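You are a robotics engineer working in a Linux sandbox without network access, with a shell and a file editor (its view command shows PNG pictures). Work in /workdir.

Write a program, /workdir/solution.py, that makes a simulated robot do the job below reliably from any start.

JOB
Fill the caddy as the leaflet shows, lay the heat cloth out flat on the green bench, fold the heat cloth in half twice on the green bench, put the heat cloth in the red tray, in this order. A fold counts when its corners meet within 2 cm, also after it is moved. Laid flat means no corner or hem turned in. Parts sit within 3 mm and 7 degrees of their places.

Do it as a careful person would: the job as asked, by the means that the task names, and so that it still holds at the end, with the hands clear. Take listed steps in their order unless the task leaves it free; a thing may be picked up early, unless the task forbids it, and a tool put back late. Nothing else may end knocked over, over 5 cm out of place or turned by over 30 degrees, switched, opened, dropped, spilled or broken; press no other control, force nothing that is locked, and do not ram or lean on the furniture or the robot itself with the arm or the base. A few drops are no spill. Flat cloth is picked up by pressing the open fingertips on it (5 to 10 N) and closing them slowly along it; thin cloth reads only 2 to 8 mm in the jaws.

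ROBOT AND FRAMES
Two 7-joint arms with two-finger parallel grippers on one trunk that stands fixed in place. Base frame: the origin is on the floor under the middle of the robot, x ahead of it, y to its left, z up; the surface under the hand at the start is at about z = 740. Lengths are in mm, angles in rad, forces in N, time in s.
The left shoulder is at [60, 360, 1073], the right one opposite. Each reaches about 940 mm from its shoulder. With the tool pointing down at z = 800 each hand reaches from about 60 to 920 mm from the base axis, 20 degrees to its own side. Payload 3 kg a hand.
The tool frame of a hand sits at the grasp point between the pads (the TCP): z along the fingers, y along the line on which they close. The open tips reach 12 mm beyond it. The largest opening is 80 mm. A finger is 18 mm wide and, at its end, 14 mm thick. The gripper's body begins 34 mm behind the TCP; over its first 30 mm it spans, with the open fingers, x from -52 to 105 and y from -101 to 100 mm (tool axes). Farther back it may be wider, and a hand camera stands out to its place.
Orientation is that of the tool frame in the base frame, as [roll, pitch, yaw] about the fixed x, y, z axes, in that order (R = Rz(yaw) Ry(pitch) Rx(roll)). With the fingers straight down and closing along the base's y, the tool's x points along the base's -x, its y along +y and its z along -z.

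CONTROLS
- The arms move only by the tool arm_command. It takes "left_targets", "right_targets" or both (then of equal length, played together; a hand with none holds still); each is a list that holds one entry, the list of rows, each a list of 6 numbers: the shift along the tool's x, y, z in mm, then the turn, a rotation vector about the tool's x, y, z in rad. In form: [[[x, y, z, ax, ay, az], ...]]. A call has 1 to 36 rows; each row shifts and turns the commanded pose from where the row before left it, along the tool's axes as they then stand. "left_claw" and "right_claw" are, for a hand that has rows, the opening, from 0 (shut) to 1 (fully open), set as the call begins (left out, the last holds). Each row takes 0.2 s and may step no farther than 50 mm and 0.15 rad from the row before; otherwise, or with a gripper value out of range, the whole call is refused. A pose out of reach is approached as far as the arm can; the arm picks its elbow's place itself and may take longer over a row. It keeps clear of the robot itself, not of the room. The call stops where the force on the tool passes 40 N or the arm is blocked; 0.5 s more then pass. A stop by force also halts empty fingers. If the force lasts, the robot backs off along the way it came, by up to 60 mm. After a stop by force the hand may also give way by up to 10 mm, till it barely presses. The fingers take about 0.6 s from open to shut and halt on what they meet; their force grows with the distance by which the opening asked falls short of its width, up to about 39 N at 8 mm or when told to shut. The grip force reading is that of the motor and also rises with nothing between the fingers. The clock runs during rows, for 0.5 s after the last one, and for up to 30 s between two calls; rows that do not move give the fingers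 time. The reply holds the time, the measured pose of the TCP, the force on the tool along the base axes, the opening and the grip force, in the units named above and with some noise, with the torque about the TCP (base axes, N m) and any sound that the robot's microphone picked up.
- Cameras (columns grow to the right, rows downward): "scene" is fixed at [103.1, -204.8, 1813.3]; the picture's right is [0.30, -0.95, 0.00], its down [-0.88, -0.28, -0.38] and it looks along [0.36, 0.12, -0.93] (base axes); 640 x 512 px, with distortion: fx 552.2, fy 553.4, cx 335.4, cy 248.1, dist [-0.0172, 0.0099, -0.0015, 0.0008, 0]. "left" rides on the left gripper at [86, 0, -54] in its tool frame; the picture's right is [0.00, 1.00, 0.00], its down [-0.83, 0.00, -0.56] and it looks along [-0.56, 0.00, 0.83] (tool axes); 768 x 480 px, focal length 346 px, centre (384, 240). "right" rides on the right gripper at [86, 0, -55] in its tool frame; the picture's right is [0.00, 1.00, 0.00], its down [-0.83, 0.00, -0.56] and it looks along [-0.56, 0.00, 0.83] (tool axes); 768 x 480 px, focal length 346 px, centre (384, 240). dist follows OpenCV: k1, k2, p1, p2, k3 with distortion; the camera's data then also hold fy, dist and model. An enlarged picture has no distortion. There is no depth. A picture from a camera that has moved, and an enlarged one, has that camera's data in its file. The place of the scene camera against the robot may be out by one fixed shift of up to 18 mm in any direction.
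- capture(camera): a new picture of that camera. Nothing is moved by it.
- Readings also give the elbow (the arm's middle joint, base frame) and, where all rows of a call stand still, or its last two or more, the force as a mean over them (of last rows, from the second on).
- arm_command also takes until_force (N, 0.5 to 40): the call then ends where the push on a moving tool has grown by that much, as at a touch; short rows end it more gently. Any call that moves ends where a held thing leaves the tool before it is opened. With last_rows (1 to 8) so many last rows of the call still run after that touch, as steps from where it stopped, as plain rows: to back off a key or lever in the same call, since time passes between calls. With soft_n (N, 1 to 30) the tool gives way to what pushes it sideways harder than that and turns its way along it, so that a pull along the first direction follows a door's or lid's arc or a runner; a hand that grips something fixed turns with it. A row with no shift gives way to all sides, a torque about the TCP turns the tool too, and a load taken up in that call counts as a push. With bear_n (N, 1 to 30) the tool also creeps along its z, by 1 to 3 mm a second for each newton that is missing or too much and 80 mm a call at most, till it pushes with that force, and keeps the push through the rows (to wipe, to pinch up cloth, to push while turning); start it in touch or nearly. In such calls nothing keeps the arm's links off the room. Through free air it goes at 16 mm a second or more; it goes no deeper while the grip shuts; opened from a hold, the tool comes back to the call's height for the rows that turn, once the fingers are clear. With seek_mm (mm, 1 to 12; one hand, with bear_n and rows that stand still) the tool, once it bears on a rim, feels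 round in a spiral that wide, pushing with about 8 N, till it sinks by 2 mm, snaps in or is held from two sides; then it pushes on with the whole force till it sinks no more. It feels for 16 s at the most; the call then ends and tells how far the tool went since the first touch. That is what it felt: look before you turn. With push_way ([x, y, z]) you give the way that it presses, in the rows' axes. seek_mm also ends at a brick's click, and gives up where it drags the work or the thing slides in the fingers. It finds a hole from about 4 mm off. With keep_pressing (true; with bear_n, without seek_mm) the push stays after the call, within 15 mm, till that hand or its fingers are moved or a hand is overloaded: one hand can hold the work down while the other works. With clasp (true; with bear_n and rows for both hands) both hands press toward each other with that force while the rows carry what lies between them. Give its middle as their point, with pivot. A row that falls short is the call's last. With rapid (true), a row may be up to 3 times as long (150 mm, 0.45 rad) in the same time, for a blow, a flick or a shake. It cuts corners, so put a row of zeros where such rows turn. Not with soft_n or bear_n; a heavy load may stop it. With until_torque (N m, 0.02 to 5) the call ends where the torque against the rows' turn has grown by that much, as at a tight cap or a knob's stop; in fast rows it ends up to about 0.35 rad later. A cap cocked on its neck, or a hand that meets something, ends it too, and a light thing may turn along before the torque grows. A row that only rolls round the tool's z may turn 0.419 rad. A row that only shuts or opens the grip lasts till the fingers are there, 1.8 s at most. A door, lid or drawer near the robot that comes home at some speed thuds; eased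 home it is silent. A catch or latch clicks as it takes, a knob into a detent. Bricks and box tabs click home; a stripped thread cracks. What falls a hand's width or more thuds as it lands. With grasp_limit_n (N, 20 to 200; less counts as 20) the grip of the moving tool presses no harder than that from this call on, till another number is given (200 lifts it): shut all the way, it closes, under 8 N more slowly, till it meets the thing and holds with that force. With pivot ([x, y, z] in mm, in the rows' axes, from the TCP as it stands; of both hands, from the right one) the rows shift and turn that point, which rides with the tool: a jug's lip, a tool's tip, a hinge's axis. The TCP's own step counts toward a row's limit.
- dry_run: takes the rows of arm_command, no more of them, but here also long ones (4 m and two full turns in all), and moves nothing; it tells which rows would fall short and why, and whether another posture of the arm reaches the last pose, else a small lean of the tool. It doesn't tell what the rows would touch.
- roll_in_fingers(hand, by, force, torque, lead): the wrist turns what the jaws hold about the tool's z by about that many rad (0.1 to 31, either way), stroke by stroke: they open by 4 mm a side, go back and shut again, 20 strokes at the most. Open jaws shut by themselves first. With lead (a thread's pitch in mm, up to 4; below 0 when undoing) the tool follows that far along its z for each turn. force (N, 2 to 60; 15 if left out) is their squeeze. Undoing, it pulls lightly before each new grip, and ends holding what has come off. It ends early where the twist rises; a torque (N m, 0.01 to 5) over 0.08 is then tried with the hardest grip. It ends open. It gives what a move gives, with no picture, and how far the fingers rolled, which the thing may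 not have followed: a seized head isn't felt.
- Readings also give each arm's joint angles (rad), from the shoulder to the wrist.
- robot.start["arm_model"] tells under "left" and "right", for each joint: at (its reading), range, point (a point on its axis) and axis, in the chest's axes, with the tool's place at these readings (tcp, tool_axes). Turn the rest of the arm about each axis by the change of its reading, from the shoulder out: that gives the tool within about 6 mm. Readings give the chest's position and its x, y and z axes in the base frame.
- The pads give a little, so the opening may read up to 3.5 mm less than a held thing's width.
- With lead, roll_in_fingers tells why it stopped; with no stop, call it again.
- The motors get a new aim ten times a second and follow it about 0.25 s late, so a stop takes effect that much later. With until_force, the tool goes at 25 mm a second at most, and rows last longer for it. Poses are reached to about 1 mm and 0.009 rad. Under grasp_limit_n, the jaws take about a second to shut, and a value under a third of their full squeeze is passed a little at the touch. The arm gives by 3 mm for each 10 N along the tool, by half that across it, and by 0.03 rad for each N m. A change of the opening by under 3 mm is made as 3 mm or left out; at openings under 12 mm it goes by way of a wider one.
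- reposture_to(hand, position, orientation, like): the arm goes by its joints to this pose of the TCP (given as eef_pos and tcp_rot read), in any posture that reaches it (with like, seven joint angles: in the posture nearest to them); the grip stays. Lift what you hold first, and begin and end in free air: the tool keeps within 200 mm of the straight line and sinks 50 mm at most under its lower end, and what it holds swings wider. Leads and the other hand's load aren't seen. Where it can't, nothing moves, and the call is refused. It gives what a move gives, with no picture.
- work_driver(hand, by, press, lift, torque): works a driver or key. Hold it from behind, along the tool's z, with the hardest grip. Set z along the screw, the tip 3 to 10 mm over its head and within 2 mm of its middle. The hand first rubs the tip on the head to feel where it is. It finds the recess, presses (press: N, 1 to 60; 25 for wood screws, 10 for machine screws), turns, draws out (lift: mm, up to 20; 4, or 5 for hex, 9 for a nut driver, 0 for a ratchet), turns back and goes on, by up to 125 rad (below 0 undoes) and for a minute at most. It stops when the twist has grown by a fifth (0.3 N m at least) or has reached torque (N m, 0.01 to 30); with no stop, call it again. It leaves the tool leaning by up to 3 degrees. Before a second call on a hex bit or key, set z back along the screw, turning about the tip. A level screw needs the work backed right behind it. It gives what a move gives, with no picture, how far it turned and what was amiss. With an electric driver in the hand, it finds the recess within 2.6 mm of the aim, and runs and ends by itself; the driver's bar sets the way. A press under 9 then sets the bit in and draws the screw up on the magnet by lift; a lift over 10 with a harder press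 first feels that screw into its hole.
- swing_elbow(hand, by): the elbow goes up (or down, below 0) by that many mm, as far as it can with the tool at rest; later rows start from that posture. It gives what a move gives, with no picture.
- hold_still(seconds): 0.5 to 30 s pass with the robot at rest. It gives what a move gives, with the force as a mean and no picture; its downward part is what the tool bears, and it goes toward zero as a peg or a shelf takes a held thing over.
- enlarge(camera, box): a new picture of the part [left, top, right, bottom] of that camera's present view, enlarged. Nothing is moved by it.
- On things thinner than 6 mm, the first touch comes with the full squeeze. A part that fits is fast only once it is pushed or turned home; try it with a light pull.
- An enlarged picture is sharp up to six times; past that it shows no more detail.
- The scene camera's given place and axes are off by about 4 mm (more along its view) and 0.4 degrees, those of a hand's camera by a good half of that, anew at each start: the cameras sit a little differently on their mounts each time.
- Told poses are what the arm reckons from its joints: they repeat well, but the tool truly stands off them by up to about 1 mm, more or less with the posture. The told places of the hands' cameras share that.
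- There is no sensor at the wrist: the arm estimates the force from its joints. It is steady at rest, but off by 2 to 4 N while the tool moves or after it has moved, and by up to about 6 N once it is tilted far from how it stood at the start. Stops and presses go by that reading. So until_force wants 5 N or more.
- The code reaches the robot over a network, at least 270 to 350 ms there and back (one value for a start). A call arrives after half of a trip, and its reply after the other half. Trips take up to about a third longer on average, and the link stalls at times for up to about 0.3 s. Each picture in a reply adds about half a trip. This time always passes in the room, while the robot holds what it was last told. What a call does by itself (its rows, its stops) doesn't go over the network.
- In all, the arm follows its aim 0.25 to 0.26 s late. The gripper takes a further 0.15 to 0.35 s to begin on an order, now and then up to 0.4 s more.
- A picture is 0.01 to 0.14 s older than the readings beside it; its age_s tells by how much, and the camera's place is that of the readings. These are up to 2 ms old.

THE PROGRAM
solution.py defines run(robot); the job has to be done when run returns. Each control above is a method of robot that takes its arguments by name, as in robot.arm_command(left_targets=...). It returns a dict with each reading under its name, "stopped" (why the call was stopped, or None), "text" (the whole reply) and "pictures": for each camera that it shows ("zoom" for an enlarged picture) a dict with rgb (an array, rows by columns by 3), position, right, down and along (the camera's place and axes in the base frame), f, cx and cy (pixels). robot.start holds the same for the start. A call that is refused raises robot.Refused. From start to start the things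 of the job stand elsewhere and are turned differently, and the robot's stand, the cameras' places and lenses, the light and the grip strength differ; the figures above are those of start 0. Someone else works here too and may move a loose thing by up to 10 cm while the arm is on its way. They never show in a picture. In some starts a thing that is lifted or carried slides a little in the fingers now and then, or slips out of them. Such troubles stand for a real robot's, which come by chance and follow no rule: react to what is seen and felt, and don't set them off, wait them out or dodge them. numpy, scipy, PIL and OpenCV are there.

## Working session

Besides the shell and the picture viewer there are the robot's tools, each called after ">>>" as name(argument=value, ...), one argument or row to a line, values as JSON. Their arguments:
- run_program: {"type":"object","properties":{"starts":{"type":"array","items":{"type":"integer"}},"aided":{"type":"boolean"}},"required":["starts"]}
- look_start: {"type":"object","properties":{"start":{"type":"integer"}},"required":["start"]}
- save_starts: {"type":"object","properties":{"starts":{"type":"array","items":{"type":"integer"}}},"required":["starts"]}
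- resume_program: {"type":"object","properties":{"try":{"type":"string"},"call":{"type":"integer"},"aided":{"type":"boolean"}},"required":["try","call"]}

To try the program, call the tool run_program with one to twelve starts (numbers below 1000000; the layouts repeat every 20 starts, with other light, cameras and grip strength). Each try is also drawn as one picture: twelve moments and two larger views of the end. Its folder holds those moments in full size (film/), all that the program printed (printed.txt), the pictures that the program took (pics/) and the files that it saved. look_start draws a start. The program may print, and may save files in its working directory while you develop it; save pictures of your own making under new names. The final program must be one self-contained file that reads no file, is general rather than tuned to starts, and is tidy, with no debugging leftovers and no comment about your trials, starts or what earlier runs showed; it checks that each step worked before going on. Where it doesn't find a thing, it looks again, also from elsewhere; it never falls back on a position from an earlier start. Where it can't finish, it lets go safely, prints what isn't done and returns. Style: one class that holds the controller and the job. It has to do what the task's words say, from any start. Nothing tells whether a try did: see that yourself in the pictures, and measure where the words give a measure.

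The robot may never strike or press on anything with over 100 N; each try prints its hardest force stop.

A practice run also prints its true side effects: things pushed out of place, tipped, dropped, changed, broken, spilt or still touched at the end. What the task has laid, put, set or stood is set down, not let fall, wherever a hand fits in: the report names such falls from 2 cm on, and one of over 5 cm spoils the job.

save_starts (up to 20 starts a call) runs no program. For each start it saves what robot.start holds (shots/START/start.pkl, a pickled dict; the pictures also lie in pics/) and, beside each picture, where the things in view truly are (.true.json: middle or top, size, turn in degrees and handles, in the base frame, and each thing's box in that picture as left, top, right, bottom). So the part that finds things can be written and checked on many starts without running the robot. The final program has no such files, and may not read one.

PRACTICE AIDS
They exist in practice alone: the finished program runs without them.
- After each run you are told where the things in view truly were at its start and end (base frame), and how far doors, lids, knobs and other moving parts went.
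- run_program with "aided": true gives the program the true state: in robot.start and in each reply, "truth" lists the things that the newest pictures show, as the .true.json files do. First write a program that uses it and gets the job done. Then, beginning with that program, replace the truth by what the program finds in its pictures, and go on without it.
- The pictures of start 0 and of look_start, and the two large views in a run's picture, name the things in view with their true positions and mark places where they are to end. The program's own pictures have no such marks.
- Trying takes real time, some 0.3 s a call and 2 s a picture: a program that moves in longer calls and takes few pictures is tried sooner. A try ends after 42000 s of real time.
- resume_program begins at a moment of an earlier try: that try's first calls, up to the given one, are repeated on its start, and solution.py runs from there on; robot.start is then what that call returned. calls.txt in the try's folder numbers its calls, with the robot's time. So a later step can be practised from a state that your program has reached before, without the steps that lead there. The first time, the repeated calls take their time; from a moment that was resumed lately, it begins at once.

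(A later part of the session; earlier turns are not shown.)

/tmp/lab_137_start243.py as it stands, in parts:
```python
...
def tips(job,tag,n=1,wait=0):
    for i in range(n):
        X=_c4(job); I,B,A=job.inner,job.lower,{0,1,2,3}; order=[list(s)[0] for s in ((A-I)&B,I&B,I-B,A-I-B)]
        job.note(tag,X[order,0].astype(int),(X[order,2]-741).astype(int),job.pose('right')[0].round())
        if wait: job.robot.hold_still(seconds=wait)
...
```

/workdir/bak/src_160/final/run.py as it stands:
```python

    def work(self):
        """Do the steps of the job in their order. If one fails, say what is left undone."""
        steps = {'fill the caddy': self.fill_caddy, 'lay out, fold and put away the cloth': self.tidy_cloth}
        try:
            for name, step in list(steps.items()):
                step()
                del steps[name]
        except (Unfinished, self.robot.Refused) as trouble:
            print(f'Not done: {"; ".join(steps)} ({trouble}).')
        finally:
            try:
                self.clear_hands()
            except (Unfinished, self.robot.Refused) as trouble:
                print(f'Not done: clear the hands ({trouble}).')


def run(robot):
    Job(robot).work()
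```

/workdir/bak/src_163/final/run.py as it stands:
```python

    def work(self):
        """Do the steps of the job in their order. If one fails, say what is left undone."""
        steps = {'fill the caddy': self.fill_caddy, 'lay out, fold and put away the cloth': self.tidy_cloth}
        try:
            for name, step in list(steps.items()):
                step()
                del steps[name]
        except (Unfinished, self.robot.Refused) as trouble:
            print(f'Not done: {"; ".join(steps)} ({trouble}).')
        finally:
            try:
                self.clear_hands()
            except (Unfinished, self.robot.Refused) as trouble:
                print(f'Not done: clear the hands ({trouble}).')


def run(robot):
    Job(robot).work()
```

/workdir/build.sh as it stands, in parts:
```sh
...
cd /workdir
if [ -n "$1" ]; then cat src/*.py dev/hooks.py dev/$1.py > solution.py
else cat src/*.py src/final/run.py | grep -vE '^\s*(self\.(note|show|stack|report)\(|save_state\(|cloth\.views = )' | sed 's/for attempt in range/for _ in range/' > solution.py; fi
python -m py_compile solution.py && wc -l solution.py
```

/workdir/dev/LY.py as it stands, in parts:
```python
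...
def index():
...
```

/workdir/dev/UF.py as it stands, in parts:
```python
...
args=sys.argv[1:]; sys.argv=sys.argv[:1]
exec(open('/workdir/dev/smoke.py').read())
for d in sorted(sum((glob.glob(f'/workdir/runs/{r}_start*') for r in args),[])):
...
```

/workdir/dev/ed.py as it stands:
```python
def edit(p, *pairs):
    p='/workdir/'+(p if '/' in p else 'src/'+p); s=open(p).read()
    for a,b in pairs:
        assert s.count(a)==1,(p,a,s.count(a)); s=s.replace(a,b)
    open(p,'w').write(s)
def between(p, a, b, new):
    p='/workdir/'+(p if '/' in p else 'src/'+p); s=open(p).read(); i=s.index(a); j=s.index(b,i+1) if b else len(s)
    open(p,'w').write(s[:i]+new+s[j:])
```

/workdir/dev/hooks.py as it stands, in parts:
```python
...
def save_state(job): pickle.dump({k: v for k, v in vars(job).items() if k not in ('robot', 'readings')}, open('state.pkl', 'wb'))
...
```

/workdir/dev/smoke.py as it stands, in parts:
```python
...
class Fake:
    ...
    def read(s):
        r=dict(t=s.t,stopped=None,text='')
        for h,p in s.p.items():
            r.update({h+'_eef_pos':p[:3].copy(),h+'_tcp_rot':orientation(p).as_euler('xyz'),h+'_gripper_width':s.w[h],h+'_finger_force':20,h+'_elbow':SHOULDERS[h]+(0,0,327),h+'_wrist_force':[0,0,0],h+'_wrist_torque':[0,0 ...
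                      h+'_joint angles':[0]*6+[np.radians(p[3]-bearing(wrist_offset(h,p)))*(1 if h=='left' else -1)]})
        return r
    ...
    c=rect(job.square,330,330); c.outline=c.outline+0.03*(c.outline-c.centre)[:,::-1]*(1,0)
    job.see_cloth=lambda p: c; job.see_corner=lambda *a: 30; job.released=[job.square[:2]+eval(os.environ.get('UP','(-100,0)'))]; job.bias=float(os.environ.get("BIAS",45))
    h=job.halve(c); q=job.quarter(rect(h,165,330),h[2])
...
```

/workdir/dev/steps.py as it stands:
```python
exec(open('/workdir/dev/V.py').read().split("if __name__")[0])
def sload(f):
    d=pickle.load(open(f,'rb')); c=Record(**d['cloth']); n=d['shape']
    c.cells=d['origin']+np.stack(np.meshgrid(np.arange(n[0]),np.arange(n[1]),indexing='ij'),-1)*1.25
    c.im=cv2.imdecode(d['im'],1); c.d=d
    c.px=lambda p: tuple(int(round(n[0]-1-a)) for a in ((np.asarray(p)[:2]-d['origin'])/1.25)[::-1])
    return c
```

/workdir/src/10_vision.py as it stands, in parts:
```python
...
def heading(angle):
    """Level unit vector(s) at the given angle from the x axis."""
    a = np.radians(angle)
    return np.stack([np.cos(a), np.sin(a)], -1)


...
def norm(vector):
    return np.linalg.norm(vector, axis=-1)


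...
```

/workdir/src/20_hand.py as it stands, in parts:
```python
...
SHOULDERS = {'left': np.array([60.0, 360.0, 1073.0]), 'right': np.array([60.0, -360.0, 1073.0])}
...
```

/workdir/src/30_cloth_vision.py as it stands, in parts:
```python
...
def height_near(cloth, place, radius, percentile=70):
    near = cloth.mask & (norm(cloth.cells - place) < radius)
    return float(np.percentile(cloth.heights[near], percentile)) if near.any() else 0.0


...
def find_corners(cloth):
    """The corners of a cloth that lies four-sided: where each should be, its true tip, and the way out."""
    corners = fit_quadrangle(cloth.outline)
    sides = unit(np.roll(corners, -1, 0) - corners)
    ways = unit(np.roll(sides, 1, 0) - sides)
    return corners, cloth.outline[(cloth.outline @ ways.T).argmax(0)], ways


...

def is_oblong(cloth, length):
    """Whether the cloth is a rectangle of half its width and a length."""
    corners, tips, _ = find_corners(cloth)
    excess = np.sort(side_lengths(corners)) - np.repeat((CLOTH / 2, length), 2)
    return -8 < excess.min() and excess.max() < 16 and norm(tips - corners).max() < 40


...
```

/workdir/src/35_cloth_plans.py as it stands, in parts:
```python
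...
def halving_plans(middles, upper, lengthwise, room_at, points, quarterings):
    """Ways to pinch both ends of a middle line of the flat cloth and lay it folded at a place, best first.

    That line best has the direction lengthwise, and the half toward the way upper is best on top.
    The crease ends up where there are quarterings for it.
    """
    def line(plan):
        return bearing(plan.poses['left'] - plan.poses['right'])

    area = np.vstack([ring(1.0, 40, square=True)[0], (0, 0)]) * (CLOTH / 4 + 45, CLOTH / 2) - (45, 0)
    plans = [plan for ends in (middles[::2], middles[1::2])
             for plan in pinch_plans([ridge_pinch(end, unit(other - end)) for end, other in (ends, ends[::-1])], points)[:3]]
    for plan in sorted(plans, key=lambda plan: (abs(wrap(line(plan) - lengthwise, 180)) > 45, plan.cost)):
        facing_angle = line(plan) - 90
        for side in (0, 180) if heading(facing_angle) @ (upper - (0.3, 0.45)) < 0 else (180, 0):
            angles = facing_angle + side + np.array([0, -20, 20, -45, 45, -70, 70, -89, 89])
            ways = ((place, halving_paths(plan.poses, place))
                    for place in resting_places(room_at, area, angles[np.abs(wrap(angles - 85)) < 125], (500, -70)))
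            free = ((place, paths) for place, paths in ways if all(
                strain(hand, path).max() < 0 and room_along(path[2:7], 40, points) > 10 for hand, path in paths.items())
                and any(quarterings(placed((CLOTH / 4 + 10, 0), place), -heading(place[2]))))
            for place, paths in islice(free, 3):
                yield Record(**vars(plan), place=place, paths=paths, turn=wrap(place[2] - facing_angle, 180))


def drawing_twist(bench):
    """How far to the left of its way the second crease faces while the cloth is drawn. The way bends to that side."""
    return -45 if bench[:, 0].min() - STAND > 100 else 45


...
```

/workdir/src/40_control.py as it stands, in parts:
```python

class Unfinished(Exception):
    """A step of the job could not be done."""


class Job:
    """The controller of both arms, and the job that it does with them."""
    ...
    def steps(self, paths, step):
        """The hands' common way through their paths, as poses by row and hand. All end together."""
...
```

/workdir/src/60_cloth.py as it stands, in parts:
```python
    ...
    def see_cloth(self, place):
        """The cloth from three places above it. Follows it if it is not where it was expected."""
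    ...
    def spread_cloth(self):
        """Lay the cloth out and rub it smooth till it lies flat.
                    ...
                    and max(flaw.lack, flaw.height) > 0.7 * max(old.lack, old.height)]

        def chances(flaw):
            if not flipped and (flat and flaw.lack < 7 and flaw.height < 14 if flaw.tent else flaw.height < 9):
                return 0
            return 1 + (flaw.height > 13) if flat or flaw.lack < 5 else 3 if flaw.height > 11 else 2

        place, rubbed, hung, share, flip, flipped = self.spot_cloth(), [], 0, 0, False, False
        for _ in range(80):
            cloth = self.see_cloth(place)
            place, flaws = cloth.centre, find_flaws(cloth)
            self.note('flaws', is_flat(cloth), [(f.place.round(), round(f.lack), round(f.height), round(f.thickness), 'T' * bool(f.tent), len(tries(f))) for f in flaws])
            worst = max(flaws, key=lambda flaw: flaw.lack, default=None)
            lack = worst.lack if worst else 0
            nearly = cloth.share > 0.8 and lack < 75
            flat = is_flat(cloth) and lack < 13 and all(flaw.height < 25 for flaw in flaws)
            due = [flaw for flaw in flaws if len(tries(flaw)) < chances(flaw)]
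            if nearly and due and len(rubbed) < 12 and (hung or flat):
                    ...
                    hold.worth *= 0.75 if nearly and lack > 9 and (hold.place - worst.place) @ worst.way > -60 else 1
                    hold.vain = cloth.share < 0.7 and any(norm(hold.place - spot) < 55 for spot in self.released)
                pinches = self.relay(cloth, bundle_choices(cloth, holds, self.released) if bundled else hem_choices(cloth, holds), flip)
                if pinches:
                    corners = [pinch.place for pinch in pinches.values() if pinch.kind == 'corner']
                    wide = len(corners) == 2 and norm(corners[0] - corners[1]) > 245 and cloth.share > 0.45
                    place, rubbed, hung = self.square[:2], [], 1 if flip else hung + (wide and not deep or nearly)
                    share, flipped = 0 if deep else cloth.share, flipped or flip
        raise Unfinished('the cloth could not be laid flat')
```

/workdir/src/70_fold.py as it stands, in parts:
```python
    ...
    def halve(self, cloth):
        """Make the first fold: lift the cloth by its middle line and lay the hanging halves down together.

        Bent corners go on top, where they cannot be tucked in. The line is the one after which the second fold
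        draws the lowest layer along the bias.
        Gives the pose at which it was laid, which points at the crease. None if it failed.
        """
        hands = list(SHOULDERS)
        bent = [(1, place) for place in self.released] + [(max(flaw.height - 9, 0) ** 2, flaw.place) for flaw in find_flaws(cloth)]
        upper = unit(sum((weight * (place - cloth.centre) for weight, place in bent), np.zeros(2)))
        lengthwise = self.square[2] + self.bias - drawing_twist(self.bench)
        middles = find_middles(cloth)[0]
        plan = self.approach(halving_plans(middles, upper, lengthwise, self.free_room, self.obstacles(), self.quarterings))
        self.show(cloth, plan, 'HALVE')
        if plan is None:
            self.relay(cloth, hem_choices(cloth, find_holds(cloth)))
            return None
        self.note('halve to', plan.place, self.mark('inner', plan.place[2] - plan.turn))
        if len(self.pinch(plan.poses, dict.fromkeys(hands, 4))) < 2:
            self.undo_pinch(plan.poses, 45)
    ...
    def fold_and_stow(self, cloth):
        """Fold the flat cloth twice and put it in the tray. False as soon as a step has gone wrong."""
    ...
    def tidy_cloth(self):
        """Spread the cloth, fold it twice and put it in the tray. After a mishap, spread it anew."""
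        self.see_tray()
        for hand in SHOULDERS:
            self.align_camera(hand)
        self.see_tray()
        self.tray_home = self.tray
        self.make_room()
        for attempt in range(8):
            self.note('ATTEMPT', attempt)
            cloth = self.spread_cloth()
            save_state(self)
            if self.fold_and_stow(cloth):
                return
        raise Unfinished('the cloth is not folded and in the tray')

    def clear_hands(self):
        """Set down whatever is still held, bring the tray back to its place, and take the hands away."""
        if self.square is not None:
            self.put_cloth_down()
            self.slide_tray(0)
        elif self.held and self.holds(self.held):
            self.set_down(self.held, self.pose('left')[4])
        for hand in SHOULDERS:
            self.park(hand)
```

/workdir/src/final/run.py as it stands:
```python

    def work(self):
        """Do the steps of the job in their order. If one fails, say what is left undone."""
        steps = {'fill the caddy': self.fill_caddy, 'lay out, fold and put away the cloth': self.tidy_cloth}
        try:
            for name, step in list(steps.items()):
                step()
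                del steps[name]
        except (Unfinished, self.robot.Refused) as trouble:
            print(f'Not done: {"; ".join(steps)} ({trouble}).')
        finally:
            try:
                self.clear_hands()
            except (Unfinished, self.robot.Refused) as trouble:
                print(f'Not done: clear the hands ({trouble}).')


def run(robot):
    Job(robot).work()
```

```bash
cd /workdir && cat > dev/RG.py <<'E'
import glob,re,sys,numpy as np
R=[]
for r in sys.argv[1:]:
  for d in sorted(glob.glob(f'runs/{r}_start*')):
    L=open(d+'/log.txt').read().split('\n'); B=None; s=int(d.split('start')[-1]); nar=s%20 in (0,3,7,10,13,15)
    for i,l in enumerate(L):
        if 'halve to' in l and '{' in l: I=eval(l[l.index('{'):])
        if 'quarter to' in l and '{' in l:
            B=eval(l[l.index('{'):]); v=[float(x) for x in re.findall(r'-?\d+\.\d*',l)]; p=np.array(v[3:9]); T=np.array(eval(re.search(r'\[\[.*?\]\]',L[i-1])[0]))[:,:2]
            b=T[list(B)].mean(0); t=T[[k for k in range(4) if k not in B]].mean(0); e=(t-b)/np.linalg.norm(t-b)
            di=(p[:2]-T[list(I)].mean(0))@e; do=(p[:2]-T[[k for k in range(4) if k not in I]].mean(0))@e
            h=np.array([np.cos(np.radians(p[3])),np.sin(np.radians(p[3]))]); dep=(T.mean(0)-p[:2])@h; sk=np.degrees(np.arcsin(h@e))
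        if B and '] pinch' in l: w,f=[float(x) for x in re.findall(r'-?\d+\.\d*',l)[1:3]]
        if B and '] soft' in l: sw,sf=[float(x) for x in l.split()[2:4]]
        m=re.search(r'stack \S+ (-?45) \[([^\]]*)\] \[([^\]]*)\] \[([^\]]*)\] (\d+)',l)
        if m and B:
            ob=list(B-I); B=None
            if len(ob)==1 and (m[1]=='45')==nar:
                a,b_,z=[np.array(m[k].split(),int) for k in (2,3,4)]
                R.append((nar,ob[0]%2,b_[2],f"{r}/{s} {'N' if nar else 'W'}{ob[0]%2} di{di:5.1f} do{do:5.1f} dep{dep:4.0f} sk{sk:4.1f} ln{p[4]:.0f} w{w} f{f:.0f} s{sw},{sf:.0f} OB({a[0]},{b_[0]}) IT({a[2]},{b_[2]},{z[2]}) OT({a[3]},{b_[3]},{z[3]}) D{m[5]}"))
for x in sorted(R):
    if x[1]: print(x[-1])
E
python dev/RG.py 152 155 156 158 160 162 163
```

```text
162/428 W1 di 22.0 do  6.4 dep-144 sk 3.0 ln22 w4.2 f23 s5.7,3 OB(-3,3) IT(-17,-19,4) OT(-4,-1,23) D29
155/325 W1 di 12.3 do  2.1 dep-148 sk 1.4 ln22 w4.6 f16 s5.8,5 OB(0,1) IT(-7,-17,3) OT(-3,-4,18) D20
163/472 W1 di  1.8 do  8.3 dep-152 sk 1.0 ln22 w3.3 f35 s5.6,5 OB(-1,2) IT(8,-13,9) OT(2,-10,13) D19
155/322 W1 di  3.1 do  1.6 dep-151 sk 0.1 ln22 w3.0 f41 s5.7,3 OB(-1,2) IT(5,-12,11) OT(-4,-8,18) D21
155/331 W1 di -5.9 do -8.1 dep-148 sk-0.7 ln22 w4.3 f23 s5.9,4 OB(8,-2) IT(12,-11,2) OT(-4,8,3) D25
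152/302 W1 di  0.7 do -4.8 dep-148 sk 3.9 ln22 w3.8 f30 s5.0,5 OB(-2,2) IT(7,-10,4) OT(5,-8,18) D22
152/309 W1 di -1.0 do  1.0 dep-151 sk-0.0 ln22 w3.9 f26 s5.7,4 OB(-1,6) IT(10,-9,5) OT(2,-9,19) D25
158/349 W1 di  2.2 do -1.8 dep-150 sk 0.4 ln11 w4.1 f30 s5.8,7 OB(7,-8) IT(9,-8,10) OT(8,-5,11) D14
155/325 W1 di -4.6 do -5.9 dep-150 sk-0.6 ln22 w4.2 f19 s5.8,3 OB(3,5) IT(8,-7,3) OT(-1,0,19) D20
163/466 W1 di  3.0 do -0.4 dep-148 sk 0.2 ln22 w3.6 f35 s5.4,5 OB(-7,9) IT(-1,-6,17) OT(-17,12,9) D25
155/329 W1 di  4.7 do  5.0 dep-154 sk 0.1 ln22 w3.2 f41 s5.8,4 OB(-1,4) IT(3,-5,2) OT(-1,-2,5) D10
160/401 W1 di -2.7 do -4.8 dep-151 sk-0.4 ln22 w3.8 f26 s5.5,4 OB(-3,2) IT(5,-5,7) OT(-1,-2,9) D13
160/405 W1 di  2.0 do -0.1 dep-154 sk 0.9 ln22 w3.4 f32 s5.3,5 OB(5,-2) IT(8,-5,4) OT(6,-2,5) D9
155/326 W1 di -0.0 do -2.9 dep-154 sk-0.1 ln22 w3.0 f38 s5.0,9 OB(1,4) IT(7,-2,3) OT(4,1,3) D9
160/408 W1 di -2.4 do -3.0 dep-149 sk 0.0 ln22 w4.0 f35 s5.6,5 OB(2,0) IT(4,-2,3) OT(1,2,5) D5
152/306 W1 di -1.3 do -3.3 dep-151 sk-0.3 ln22 w3.9 f28 s5.6,5 OB(1,4) IT(3,-1,3) OT(0,3,4) D6
155/324 W1 di -2.0 do -5.6 dep-149 sk-0.5 ln22 w3.9 f31 s5.6,5 OB(-1,5) IT(2,0,2) OT(0,4,7) D7
163/464 W1 di  0.3 do -3.2 dep-151 sk 0.3 ln22 w4.0 f23 s5.6,4 OB(-2,5) IT(2,0,3) OT(1,5,3) D7
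163/466 W1 di  8.0 do  1.9 dep-151 sk 0.3 ln22 w3.2 f37 s5.0,6 OB(-3,2) IT(-4,0,3) OT(-11,4,9) D14
152/301 W1 di  0.2 do -2.8 dep-148 sk-0.2 ln22 w3.4 f40 s5.3,7 OB(1,0) IT(3,1,3) OT(0,4,6) D8
156/334 W1 di  3.9 do  2.2 dep-150 sk 1.1 ln22 w3.7 f26 s5.4,4 OB(5,-1) IT(2,1,9) OT(-3,4,8) D12
160/412 W1 di  3.0 do  0.0 dep-150 sk 0.2 ln22 w3.5 f35 s5.3,6 OB(-1,2) IT(-1,1,3) OT(-4,2,19) D19
155/328 W1 di -3.9 do -3.7 dep-149 sk 0.3 ln22 w3.5 f35 s5.3,5 OB(4,2) IT(1,2,3) OT(-1,6,4) D7
158/342 W1 di -1.7 do -5.6 dep-148 sk-0.8 ln22 w3.9 f27 s5.6,5 OB(9,-3) IT(5,2,2) OT(3,4,3) D10
160/406 W1 di  1.7 do -1.4 dep-153 sk-0.2 ln22 w3.4 f39 s5.5,7 OB(6,-4) IT(-3,2,10) OT(-6,5,11) D18
160/406 W1 di  2.1 do -2.8 dep-154 sk-0.1 ln22 w3.4 f39 s5.5,7 OB(2,1) IT(4,2,3) OT(1,6,3) D6
163/478 W1 di -1.9 do -5.7 dep-149 sk-0.3 ln22 w3.6 f30 s5.3,6 OB(-3,3) IT(-5,8,0) OT(-6,11,0) D13
156/341 W1 di  3.0 do  4.4 dep-143 sk 3.6 ln22 w3.0 f17 s5.2,1 OB(-19,15) IT(33,9,0) OT(29,27,0) D53
163/469 W1 di -0.9 do -2.8 dep-153 sk-0.4 ln22 w4.2 f22 s6.1,5 OB(-1,4) IT(-3,11,5) OT(-5,13,5) D14
155/327 N1 di 15.4 do  2.6 dep-145 sk 0.0 ln22 w4.3 f22 s6.1,4 OB(5,-4) IT(-11,-24,3) OT(-2,-7,16) D26
160/403 N1 di  6.4 do 10.6 dep-148 sk 2.1 ln22 w3.6 f39 s5.4,6 OB(-3,1) IT(4,-16,10) OT(-7,-5,18) D22
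163/473 N1 di  5.7 do -1.9 dep-150 sk 1.5 ln22 w3.8 f25 s5.8,4 OB(-2,0) IT(4,-16,10) OT(-4,-8,17) D20
163/463 N1 di  2.1 do -3.9 dep-151 sk-0.0 ln22 w3.2 f40 s5.2,7 OB(-2,0) IT(9,-14,4) OT(1,-6,4) D18
160/410 N1 di  9.4 do  2.4 dep-145 sk 1.4 ln22 w3.4 f34 s6.1,7 OB(-2,0) IT(7,-13,0) OT(-6,7,0) D25
163/460 N1 di  2.5 do  2.5 dep-151 sk 1.2 ln22 w3.4 f33 s5.3,5 OB(-2,3) IT(7,-12,7) OT(-4,-6,10) D19
158/350 N1 di -0.1 do -0.9 dep-151 sk 0.2 ln22 w3.2 f38 s5.6,7 OB(10,-5) IT(7,-11,13) OT(0,0,11) D16
156/340 N1 di  9.8 do -3.4 dep-146 sk 1.0 ln22 w4.0 f25 s5.4,4 OB(18,-5) IT(5,-6,2) OT(9,6,19) D24
163/470 N1 di  3.7 do  0.1 dep-149 sk 0.7 ln22 w3.8 f33 s5.3,6 OB(-1,-3) IT(3,-5,4) OT(-3,1,7) D9
163/475 N1 di  1.1 do -3.4 dep-151 sk 0.5 ln22 w4.2 f22 s6.0,4 OB(-7,3) IT(1,-4,4) OT(-8,2,4) D12
152/313 N1 di  3.8 do  0.8 dep-155 sk 0.4 ln22 w3.0 f40 s5.2,4 OB(-6,11) IT(-1,0,10) OT(-6,5,14) D16
162/423 N1 di  3.4 do -1.7 dep-149 sk 0.2 ln22 w3.4 f41 s5.3,7 OB(-3,-1) IT(-1,0,7) OT(-5,3,8) D9
155/330 N1 di  1.4 do -3.1 dep-148 sk 0.3 ln22 w3.6 f22 s5.0,3 OB(-6,3) IT(-11,7,4) OT(-15,7,15) D21
162/447 N1 di -3.1 do -6.5 dep-150 sk-0.6 ln22 w3.9 f27 s5.6,4 OB(-1,4) IT(-3,7,10) OT(-7,12,8) D15
152/310 N1 di  2.6 do  1.3 dep-151 sk-0.6 ln22 w3.6 f38 s5.9,7 OB(-3,5) IT(-2,8,8) OT(-7,15,12) D18
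```

```bash
cd /workdir && cat > dev/RH.py <<'E'
import glob,re,sys,numpy as np
R=[];HH=[]
for r in sys.argv[1:]:
  for d in sorted(glob.glob(f'runs/{r}_start*')):
    L=open(d+'/log.txt').read().split('\n'); B=None; s=int(d.split('start')[-1]); nar=s%20 in (0,3,7,10,13,15)
    C=lambda l: np.array(eval(re.search(r'\[\[.*?\]\]',l)[0]))-(0,0,741)
    for i,l in enumerate(L):
        if 'halve to' in l and '{' in l: I=eval(l[l.index('{'):]); F=C(L[i-1])
        if 'FOLDED 330' in l:
            X=C(L[i+1])
            for k in I:
                j=[j for j in ((k+1)%4,(k-1)%4) if j not in I][0]; cen=X[:,:2].mean(0); e=(X[j]-X[k])[:2]
                HH.append((k%2,int(F[k,2]),int(np.linalg.norm(e)),int(F[j,2]),int(X[j,2]),int(X[k,2])))
        if 'quarter to' in l and '{' in l: B=eval(l[l.index('{'):]); H=C(L[i-1])
        m=re.search(r'stack \S+ (-?45) \[([^\]]*)\] \[([^\]]*)\] \[([^\]]*)\] (\d+)',l)
        if m and B:
            A={0,1,2,3}
            if len(B-I)==1 and (m[1]=='45')==nar:
                o=[list(x)[0] for x in (B-I,I&B,I-B,A-I-B)]
                if o[0]%2: R.append((int(m[5]),f"{r}/{s}{'N' if nar else 'W'} flat{F[o,2].astype(int)} half{H[o,2].astype(int)} q[{m[4]}] D{m[5]}"))
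            B=None
for x in sorted(R): print(re.sub(' +',' ',x[1]))
for p in (0,1):
    print('lower parity',p,'(flat z:offset)',' '.join(f'{h[1]}:{h[2]}' for h in sorted(HH) if h[0]==p and (h[1]>2 or h[2]>13)), '| n', sum(h[0]==p for h in HH))
E
python dev/RH.py 152 155 156 158 160 162 163
```

```text
160/408W flat[0 0 2 0] half[2 0 0 1] q[0 1 3 5] D5
152/306W flat[0 0 0 0] half[1 2 0 0] q[0 2 3 4] D6
160/406W flat[0 4 2 0] half[1 0 0 1] q[0 2 3 3] D6
155/324W flat[0 0 7 0] half[3 2 0 0] q[0 1 2 7] D7
155/328W flat[0 0 4 0] half[1 1 0 0] q[0 2 3 4] D7
163/464W flat[0 7 3 0] half[7 6 0 0] q[0 1 3 3] D7
152/301W flat[1 0 2 0] half[4 2 1 2] q[0 2 3 6] D8
155/326W flat[0 0 0 0] half[0 0 0 0] q[0 2 3 3] D9
160/405W flat[0 8 0 0] half[2 0 0 1] q[0 3 4 5] D9
162/423N flat[0 0 0 4] half[2 0 4 6] q[0 2 7 8] D9
163/470N flat[0 2 5 0] half[4 3 0 2] q[0 2 4 7] D9
155/329W flat[0 0 1 1] half[0 0 0 3] q[2 2 2 5] D10
158/342W flat[0 0 0 0] half[0 2 0 0] q[0 1 2 3] D10
156/334W flat[0 0 0 0] half[ 0 0 13 11] q[0 2 9 8] D12
163/475N flat[0 1 0 0] half[2 0 0 1] q[0 1 4 4] D12
160/401W flat[0 0 0 0] half[5 4 0 1] q[0 1 7 9] D13
163/478W flat[0 7 9 0] half[0 0 0 0] q[0 2 0 0] D13
158/349W flat[0 5 4 0] half[ 4 0 8 11] q[ 0 2 10 11] D14
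163/466W flat[1 0 0 5] half[3 0 0 7] q[0 1 3 9] D14
163/469W flat[0 3 0 0] half[1 0 0 1] q[0 6 5 5] D14
162/447N flat[13 6 0 1] half[15 0 10 13] q[ 0 1 10 8] D15
152/313N flat[11 11 0 10] half[13 0 7 13] q[ 0 5 10 14] D16
158/350N flat[11 6 0 0] half[12 0 8 12] q[ 0 3 13 11] D16
152/310N flat[ 0 10 13 6] half[0 0 0 7] q[ 6 7 8 12] D18
160/406W flat[1 0 0 3] half[5 0 3 5] q[ 1 2 10 11] D18
163/463N flat[0 0 0 0] half[2 0 0 1] q[0 2 4 4] D18
160/412W flat[ 9 3 11 9] half[11 0 0 12] q[ 0 1 3 19] D19
163/460N flat[0 7 0 4] half[4 0 0 8] q[ 0 4 7 10] D19
163/472W flat[1 7 0 8] half[2 0 3 8] q[ 0 2 9 13] D19
155/325W flat[ 7 3 10 0] half[9 0 0 0] q[ 0 2 3 18] D20
155/325W flat[11 0 9 8] half[16 0 0 11] q[ 0 2 3 19] D20
163/473N flat[0 0 0 8] half[ 4 0 2 11] q[ 0 2 10 17] D20
155/322W flat[0 0 2 7] half[ 1 0 0 10] q[ 0 1 11 18] D21
155/330N flat[10 10 9 7] half[13 0 0 10] q[ 0 2 4 15] D21
152/302W flat[10 6 6 10] half[12 0 0 11] q[ 0 2 4 18] D22
160/403N flat[0 0 0 9] half[ 1 0 10 24] q[ 0 1 10 18] D22
156/340N flat[11 0 14 9] half[15 2 0 15] q[ 0 1 2 19] D24
152/309W flat[ 7 4 7 11] half[ 9 0 0 13] q[ 0 4 5 19] D25
155/331W flat[0 0 0 5] half[4 4 3 6] q[0 1 2 3] D25
160/410N flat[ 0 0 15 0] half[1 0 0 0] q[0 2 0 0] D25
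163/466W flat[3 0 0 2] half[4 0 4 6] q[ 0 2 17 9] D25
155/327N flat[ 4 6 18 8] half[7 0 0 3] q[ 3 4 3 16] D26
162/428W flat[ 0 8 17 4] half[1 0 1 0] q[ 1 3 4 23] D29
156/341W flat[5 0 0 1] half[4 0 2 0] q[0 0 0 0] D53
lower parity 0 (flat z:offset) 0:18 3:2 3:4 3:4 3:4 3:5 3:6 3:11 4:0 4:2 4:5 5:5 5:6 6:2 6:5 6:6 6:8 6:8 6:10 6:32 7:1 7:5 7:5 7:8 7:11 8:1 8:3 8:15 10:3 10:7 11:3 11:6 12:5 | n 86
lower parity 1 (flat z:offset) 0:14 0:27 0:28 0:34 1:28 3:11 4:2 4:5 4:9 5:4 5:4 5:7 5:9 6:5 6:6 7:3 7:8 8:7 8:56 9:3 9:5 9:8 10:6 10:7 10:23 11:1 11:3 11:5 11:8 12:4 13:3 13:4 14:7 14:25 15:23 17:52 18:28 18:46 | n 86
```

```bash
cd /workdir; cat > dev/RV.py <<'E'
exec(open('/workdir/dev/steps.py').read())
import glob,re
D=[]
for r in '152 155 156 158 160 162 163'.split():
  for d in sorted(glob.glob(f'/workdir/runs/{r}_start*')):
    L=open(d+'/log.txt').read().split('\n')
    for i,l in enumerate(L):
        if 'halve to' in l and '{' in l:
            n=int(re.search(r'STEP (\d+)',L[i-1])[1]); c=sload(f'{d}/steps/{n:02d}.pkl'); T=np.array(c.d['truth']['own_corners']); cs,tips,ways=find_corners(c)
            o=[norm(tips-t[:2]).argmin() for t in T]; D.append((d[-12:],c,T[:,2]-741,tips[o],ways[o]))
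Z=np.array([x[2] for x in D])
if __name__=='__main__':
  for dep,rad,pc,base in product((0,4,8),(5,8,12),(50,80),(0,1)):
    E=np.array([[height_near(c,t-w*dep,rad,pc)-base*height_near(c,t-w*80,45,30) for t,w in zip(tips,ways)] for _,c,_,tips,ways in D])
    e=E-Z; dd=(E[:,0]-E[:,2])-(Z[:,0]-Z[:,2]); print(dep,rad,pc,base,'r %.2f bias %.1f sd %.1f diffsd %.1f'%(np.corrcoef(E.ravel(),Z.ravel())[0,1],e.mean(),e.std(),dd.std()),end=' | ' if not base else '\n')
E
python dev/RV.py
```

```text
0 5 50 0 r 0.67 bias 1.7 sd 3.4 diffsd 2.6 | 0 5 50 1 r 0.68 bias 0.0 sd 3.3 diffsd 2.5
0 5 80 0 r 0.65 bias 2.4 sd 3.6 diffsd 2.6 | 0 5 80 1 r 0.66 bias 0.7 sd 3.6 diffsd 2.5
0 8 50 0 r 0.66 bias 2.2 sd 3.4 diffsd 2.6 | 0 8 50 1 r 0.66 bias 0.6 sd 3.3 diffsd 2.5
0 8 80 0 r 0.65 bias 3.2 sd 3.5 diffsd 2.7 | 0 8 80 1 r 0.65 bias 1.5 sd 3.4 diffsd 2.6
0 12 50 0 r 0.83 bias 2.6 sd 2.5 diffsd 2.8 | 0 12 50 1 r 0.84 bias 0.9 sd 2.4 diffsd 2.7
0 12 80 0 r 0.60 bias 4.1 sd 3.6 diffsd 2.8 | 0 12 80 1 r 0.61 bias 2.5 sd 3.6 diffsd 2.8
4 5 50 0 r 0.66 bias 2.4 sd 3.4 diffsd 2.5 | 4 5 50 1 r 0.67 bias 0.7 sd 3.3 diffsd 2.5
4 5 80 0 r 0.64 bias 3.4 sd 3.5 diffsd 2.7 | 4 5 80 1 r 0.65 bias 1.8 sd 3.4 diffsd 2.7
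4 8 50 0 r 0.83 bias 2.6 sd 2.4 diffsd 2.7 | 4 8 50 1 r 0.85 bias 0.9 sd 2.4 diffsd 2.6
4 8 80 0 r 0.61 bias 4.1 sd 3.6 diffsd 2.7 | 4 8 80 1 r 0.62 bias 2.4 sd 3.6 diffsd 2.7
4 12 50 0 r 0.78 bias 2.8 sd 2.7 diffsd 2.8 | 4 12 50 1 r 0.80 bias 1.1 sd 2.6 diffsd 2.8
4 12 80 0 r 0.57 bias 4.6 sd 3.8 diffsd 3.1 | 4 12 80 1 r 0.58 bias 2.9 sd 3.7 diffsd 3.1
8 5 50 0 r 0.79 bias 3.3 sd 2.6 diffsd 2.7 | 8 5 50 1 r 0.80 bias 1.7 sd 2.6 diffsd 2.7
8 5 80 0 r 0.59 bias 4.6 sd 3.7 diffsd 2.9 | 8 5 80 1 r 0.60 bias 2.9 sd 3.6 diffsd 2.9
8 8 50 0 r 0.79 bias 2.9 sd 2.7 diffsd 2.8 | 8 8 50 1 r 0.80 bias 1.3 sd 2.6 diffsd 2.8
8 8 80 0 r 0.57 bias 4.7 sd 3.8 diffsd 3.1 | 8 8 80 1 r 0.58 bias 3.0 sd 3.7 diffsd 3.1
8 12 50 0 r 0.66 bias 2.6 sd 3.2 diffsd 3.2 | 8 12 50 1 r 0.69 bias 0.9 sd 3.1 diffsd 3.2
8 12 80 0 r 0.57 bias 4.6 sd 3.7 diffsd 3.2 | 8 12 80 1 r 0.58 bias 2.9 sd 3.6 diffsd 3.2
```

```bash
cd /workdir && cat > /tmp/a.py <<'E'
__name__='x'
exec(open('/workdir/dev/RV.py').read())
for name,f in (('tip',lambda c,t,w: height_near(c,t-w*3,8,50)-height_near(c,t-w*80,45,30)),('slope',lambda c,t,w: height_near(c,t-w*2,6,50)-height_near(c,t-w*22,8,50))):
    E=np.array([[f(c,t,w) for t,w in zip(tips,ways)] for _,c,_,tips,ways in D])
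    for p in (0,1):
        z,e=Z[:,p::2].ravel(),E[:,p::2].ravel()
        print(name,p,' '.join(f'[{a}-{b}] n{((z>=a)&(z<=b)).sum()} {np.percentile(e[(z>=a)&(z<=b)],[0,10,50,90,100]).round().astype(int).tolist()}' for a,b in ((0,1),(2,5),(6,8),(9,12),(13,30)) if ((z>=a)&(z<=b)).any()))
E
python /tmp/a.py
```

```text
tip 0 [0-1] n100 [0, 1, 2, 4, 4] [2-5] n29 [3, 3, 4, 5, 6] [6-8] n29 [2, 4, 5, 8, 10] [9-12] n14 [6, 6, 8, 10, 11]
tip 1 [0-1] n108 [-1, 1, 2, 4, 6] [2-5] n19 [2, 2, 4, 10, 46] [6-8] n11 [5, 5, 6, 7, 9] [9-12] n22 [2, 3, 8, 9, 11] [13-30] n12 [9, 9, 12, 14, 17]
slope 0 [0-1] n100 [-4, -3, 0, 1, 2] [2-5] n29 [-2, -1, 2, 3, 4] [6-8] n29 [-1, 3, 4, 6, 7] [9-12] n14 [2, 4, 6, 8, 8]
slope 1 [0-1] n108 [-4, -3, 0, 2, 4] [2-5] n19 [-4, -1, 2, 9, 47] [6-8] n11 [1, 1, 4, 4, 5] [9-12] n22 [-4, 3, 6, 8, 10] [13-30] n12 [5, 7, 9, 13, 13]
```

```bash
cd /workdir && cat > /tmp/a.py <<'E'
exec(open('/workdir/dev/steps.py').read())
import glob,re
R=[]
for r in '152 155 156 158 160 162 163'.split():
  for d in sorted(glob.glob(f'/workdir/runs/{r}_start*')):
    L=open(d+'/log.txt').read().split('\n'); k0=0
    for i,l in enumerate(L):
        if 'halve to' in l and '{' in l:
            I=eval(l[l.index('{'):]); n=int(re.search(r'STEP (\d+)',L[i-1])[1]); c=sload(f'{d}/steps/{n:02d}.pkl'); T=np.array(c.d['truth']['own_corners']); cs,tips,ways=find_corners(c); k0+=1
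        if 'FOLDED 330' in l:
            X=np.array(eval(re.search(r'\[\[.*?\]\]',L[i+1])[0]))
            for k in I:
                j=[j for j in ((k+1)%4,(k-1)%4) if j not in I][0]; e=norm((X[j]-X[k])[:2]); o=norm(tips-T[k,:2]).argmin(); t,w=tips[o],ways[o]; b=height_near(c,t-w*80,45,30)
                R.append((k%2,round(e),d[-12:].replace('_start','/')+f'#{k0}',int(T[k,2]-741),round(height_near(c,t-w*3,8,50)-b),round(height_near(c,t-w*12,16,80)-b),round(norm(cs[o]-t))))
for x in sorted(R):
    if x[1]>13: print(x)
G=np.array([x[3:] for x in R if x[0] and x[1]<=13]); print(np.percentile(G,[50,75,90,100],axis=0).T)
E
python /tmp/a.py
```

```text
(0, 16, '152/308#1', 8, 9, 9, 3)
(0, 18, '163/460#3', 0, 3, 6, 3)
(0, 32, '163/460#2', 6, 3, 4, 0)
(1, 14, '156/339#1', 0, 4, 6, 7)
(1, 23, '160/410#2', 15, 9, 9, 1)
(1, 24, '155/325#2', 10, 7, 7, 2)
(1, 26, '156/340#1', 14, 9, 9, 4)
(1, 27, '156/341#1', 0, 4, 7, 5)
(1, 28, '155/327#1', 18, 14, 14, 5)
(1, 29, '158/352#1', 0, 1, 2, 3)
(1, 29, '160/403#2', 1, 1, 2, 6)
(1, 34, '160/401#2', 0, 2, 4, 4)
(1, 47, '156/337#1', 18, 17, 17, 5)
(1, 52, '162/428#1', 17, 13, 11, 7)
(1, 56, '160/409#1', 8, 5, 7, 2)
[[ 0.    5.   10.7  14.  ]
 [ 2.5   4.75  8.7  46.  ]
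 [ 4.    6.    8.7  14.  ]
 [ 4.    5.75  6.    9.  ]]
```

```bash
cd /workdir && python - <<'E'
exec(open('dev/ed.py').read())
edit('30_cloth_vision.py',
('''def is_oblong(cloth, length):''','''def upper_side(cloth, bias):
    """The way to the half of a flat cloth that is best on top in the first fold; the longer, the more it matters.

    A curled corner on the bias would be tucked in underneath. One off the bias would stand up on the folded cloth.
    """
    upper = np.zeros(2)
    for _, tip, way in zip(*find_corners(cloth)):
        curl = height_near(cloth, tip - way * 3, 8, 50) - height_near(cloth, tip - way * 80, 45, 30)
        on_bias = abs(way @ heading(bias)) > 0.707
        upper += way * np.interp(curl, (2, 4, 7, 13), (0, 0.05, 0.4, 1.2) if on_bias else (0, -0.25, -0.7, -1))
    return upper


def is_oblong(cloth, length):'''))
edit('35_cloth_plans.py',('(upper - (0.3, 0.45)) < 0','(upper - 0.1) < 0'))
between('70_fold.py','        Bent corners go on top','        middles = find_middles','''        The line is the one after which the second fold draws the lowest layer along the bias.
        Gives the pose at which it was laid, which points at the crease. None if it failed.
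        """
        hands, bias = list(SHOULDERS), self.square[2] + self.bias
        upper, lengthwise = upper_side(cloth, bias), bias - drawing_twist(self.bench)
''')
edit('60_cloth.py',('''        for _ in range(80):
            cloth = self.see_cloth(place)''','''        while self.readings['t'] < PATIENCE:
            cloth = self.see_cloth(place)'''),
("raise Unfinished('the cloth could not be laid flat')","raise Unfinished('the cloth would not lie flat and fold true')"))
edit('40_control.py',('''

class Unfinished(Exception):''','''

# ---------------------------------------------------------------- the job

PATIENCE = 6000.0  # time after which the cloth is not spread anew


class Unfinished(Exception):'''))
between('70_fold.py','        for attempt in range(8):','    def clear_hands','''        while not self.fold_and_stow(self.spread_cloth()):
            print('A fold did not come out true. Spreading the cloth anew.')

''')
edit('dev/smoke.py',("job.released=[job.square[:2]+eval(os.environ.get('UP','(-100,0)'))];","job.released=[]; upper_side=lambda *a: np.array(eval(os.environ.get('UP','(0,0)')));"))
open('dev/hooks.py','a').write('''_spread = Job.spread_cloth
def _attempt(self):
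    self.note('ATTEMPT', 0); c = _spread(self); save_state(self); return c
Job.spread_cloth = _attempt
''')
E
sed -i "s/ | sed 's\/for attempt in range\/for _ in range\/'//" build.sh; cat build.sh; for u in "(1,-1)" ; do Q=1 UP=$u python dev/smoke.py $(cat dev/layout_runs.txt) 2>&1 | sed 's/\[ *[0-9]*\. *-[0-9]*\. *0\.\] sq/sq/; s/array//g' | cut -c1-180; done
```

```text
#!/bin/bash
# build.sh [dev-run-file]
cd /workdir
if [ -n "$1" ]; then cat src/*.py dev/hooks.py dev/$1.py > solution.py
else cat src/*.py src/final/run.py | grep -vE '^\s*(self\.(note|show|stack|report)\(|save_state\(|cloth\.views = )' > solution.py; fi
python -m py_compile solution.py && wc -l solution.py
2599 solution.py
start240 sq [ 490. -190.   20.] half [450. -30. 110.] (0, 0) q (([ 522., -287.,  200.]), 45, ('r', 22, ([ 722., -588.]), -154)) [  -6.  -18. -134.] [90, 14, 0] 3.4
start221 sq [530.  10.   0.] half [490. -70. 178.] (88, 0) q (([ 617., -128.,  -70.]), -45, ('r', 22, ([260.,   0.]), -150)) [  -5.   -5. -135.] [90, 0, 0] 2.8
start242 sq [570.   0.   0.] half [530. -70. 178.] (88, 0) q (([667., -99., -70.]), -45, ('r', 22, ([310.,  29.]), -148)) [  -5.  -34. -135.] [90, 29, 0] 2.9
start243 sq [520. -60.   0.] half [470.  30.  90.] (0, 0) q (([ 555., -134.,  200.]), 45, ('r', 22, ([ 755., -435.]), -158)) [  -5.  -19. -135.] [90, 14, 0] 3.1
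start244 sq [ 540. -190.    5.] half [ 490. -170.  183.] (88, 0) q (([ 617., -131.,  -70.]), -45, ('r', 22, ([260.,  -3.]), -148)) [  -5.   -5. -135.] [90, 0, 0] 3.6
start205 sq [ 530. -130.    5.] half [ 490. -150.  183.] (88, 0) q (([ 624., -161.,  -65.]), -45, ('r', 22, ([265., -44.]), -132)) [  -6.  -45. -134.] [90, 42, 0] 4.1
start226 sq [ 530. -130.    5.] half [450. -90. 183.] (88, 0) q (([ 572., -114.,  -70.]), -45, ('r', 22, ([218.,  14.]), -152)) [  -5.   -5. -135.] [90, 0, 0] 3.6
start247 sq [ 520. -150.   15.] half [ 590. -170.   -5.] (0, 70) q (([ 555., -233.,  200.]), 45, ('r', 22, ([ 755., -534.]), -158)) [  -5.  -19. -135.] [90, 14, 0] 5.6
start208 sq [550. -20.   0.] half [490. -10. 178.] (88, 0) q (([622., -15., -70.]), -45, ('r', 22, ([265., 113.]), -152)) [  -6.   -4. -135.] [90, 0, 0] 3.6
start209 sq [570.   0.   0.] half [530. -70. 178.] (88, 0) q (([667., -99., -70.]), -45, ('r', 22, ([310.,  29.]), -148)) [  -4.  -34. -136.] [90, 29, 0] 2.9
start230 sq [ 530. -110.    0.] half [450. -30.  90.] (0, 0) q (([ 552., -185.,  200.]), 45, ('r', 22, ([ 752., -486.]), -158)) [  -5.  -19. -135.] [90, 14, 0] 2.9
start231 sq [530. -70.   0.] half [490. -70. 178.] (88, 0) q (([567., -66., -70.]), -45, ('r', 22, ([215.,  62.]), -152)) [  -5.   -5. -135.] [90, 0, 0] 3.5
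start252 sq [ 460. -110.    0.] half [410. -70. 178.] (88, 0) q (([562., -99., -70.]), -45, ('r', 22, ([212.,  29.]), -151)) [  -5.  -34. -135.] [90, 29, 0] 3.7
start233 sq [ 480. -140.   20.] half [ 430. -190.  180.] (0, 70) q (([ 555., -236.,  200.]), 45, ('r', 11, ([ 753., -537.]), -134)) [  -5.  -19. -135.] [90, 14, 0] 4.7
start234 sq [530. -80.   0.] half [490. -70. 178.] (88, 0) q (([ 622., -120.,  -70.]), -45, ('r', 22, ([265.,   8.]), -152)) [  -4.   -5. -135.] [90, 0, 0] 2.9
start235 sq [520. -90.   0.] half [450. -10. 110.] (0, 20) q (([ 555., -134.,  200.]), 45, ('r', 22, ([ 755., -435.]), -158)) [  -5.  -19. -135.] [90, 14, 0] 4.2
start176 sq [ 530. -100.    0.] half [ 490. -110.  178.] (88, 0) q (([ 617., -117.,  -70.]), -45, ('r', 22, ([260.,  11.]), -152)) [  -5.   -4. -135.] [90, 0, 0] 3.1
start257 sq [ 540. -150.    0.] half [ 470. -150.  178.] (88, 0) q (([ 620., -165.,  -60.]), -45, ('r', 22, ([260., -59.]), -125)) [  -5.  -49. -135.] [90, 44, 0] 4.5
start258 sq [ 510. -110.    0.] half [490. -70. 178.] (88, 0) q (([562., -99., -70.]), -45, ('r', 22, ([212.,  29.]), -151)) [  -5.  -34. -135.] [90, 29, 0] 3.8
start259 sq [580.   0.   0.] half [530. -70. 178.] (88, 0) q (([ 672., -147.,  -70.]), -45, ('r', 22, ([315., -19.]), -150)) [  -6.  -33. -134.] [90, 29, 0] 2.9
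```

```bash
cd /workdir && ls && wc -l src/*.py final/run.py dev/run_all.py dev/hooks.py 2>/dev/null; cat build.sh; cat dev/run_all.py
```

```text
__pycache__
bak
build.sh
data
dev
pics
runs
shots
solution.py
src
start0
v
   504 src/10_vision.py
   171 src/20_hand.py
   264 src/30_cloth_vision.py
   443 src/35_cloth_plans.py
   200 src/40_control.py
   328 src/50_caddy.py
   345 src/60_cloth.py
   207 src/70_fold.py
    17 dev/run_all.py
   120 dev/hooks.py
  2599 total
#!/bin/bash
# build.sh [dev-run-file]
cd /workdir
if [ -n "$1" ]; then cat src/*.py dev/hooks.py dev/$1.py > solution.py
else cat src/*.py src/final/run.py | grep -vE '^\s*(self\.(note|show|stack|report)\(|save_state\(|cloth\.views = )' > solution.py; fi
python -m py_compile solution.py && wc -l solution.py

LIMIT = 2000
_see = Job.see_cloth
def _limited(self, place):
    if self.readings['t'] > LIMIT + getattr(self, 'grace', 0): raise Unfinished('dev time limit')
    return _see(self, place)
Job.see_cloth = _limited
_fs = Job.fold_and_stow
def _graced(self, cloth):
    self.grace = 500; r = _fs(self, cloth); self.grace = 0; return r
Job.fold_and_stow = _graced
def body(job):
    try:
        job.fill_caddy(); save_state(job); job.note('CADDY DONE')
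        job.tidy_cloth(); job.note('ALL DONE')
    finally: job.clear_hands()
def run(robot): guarded(Job(Spy(robot)), body)
```

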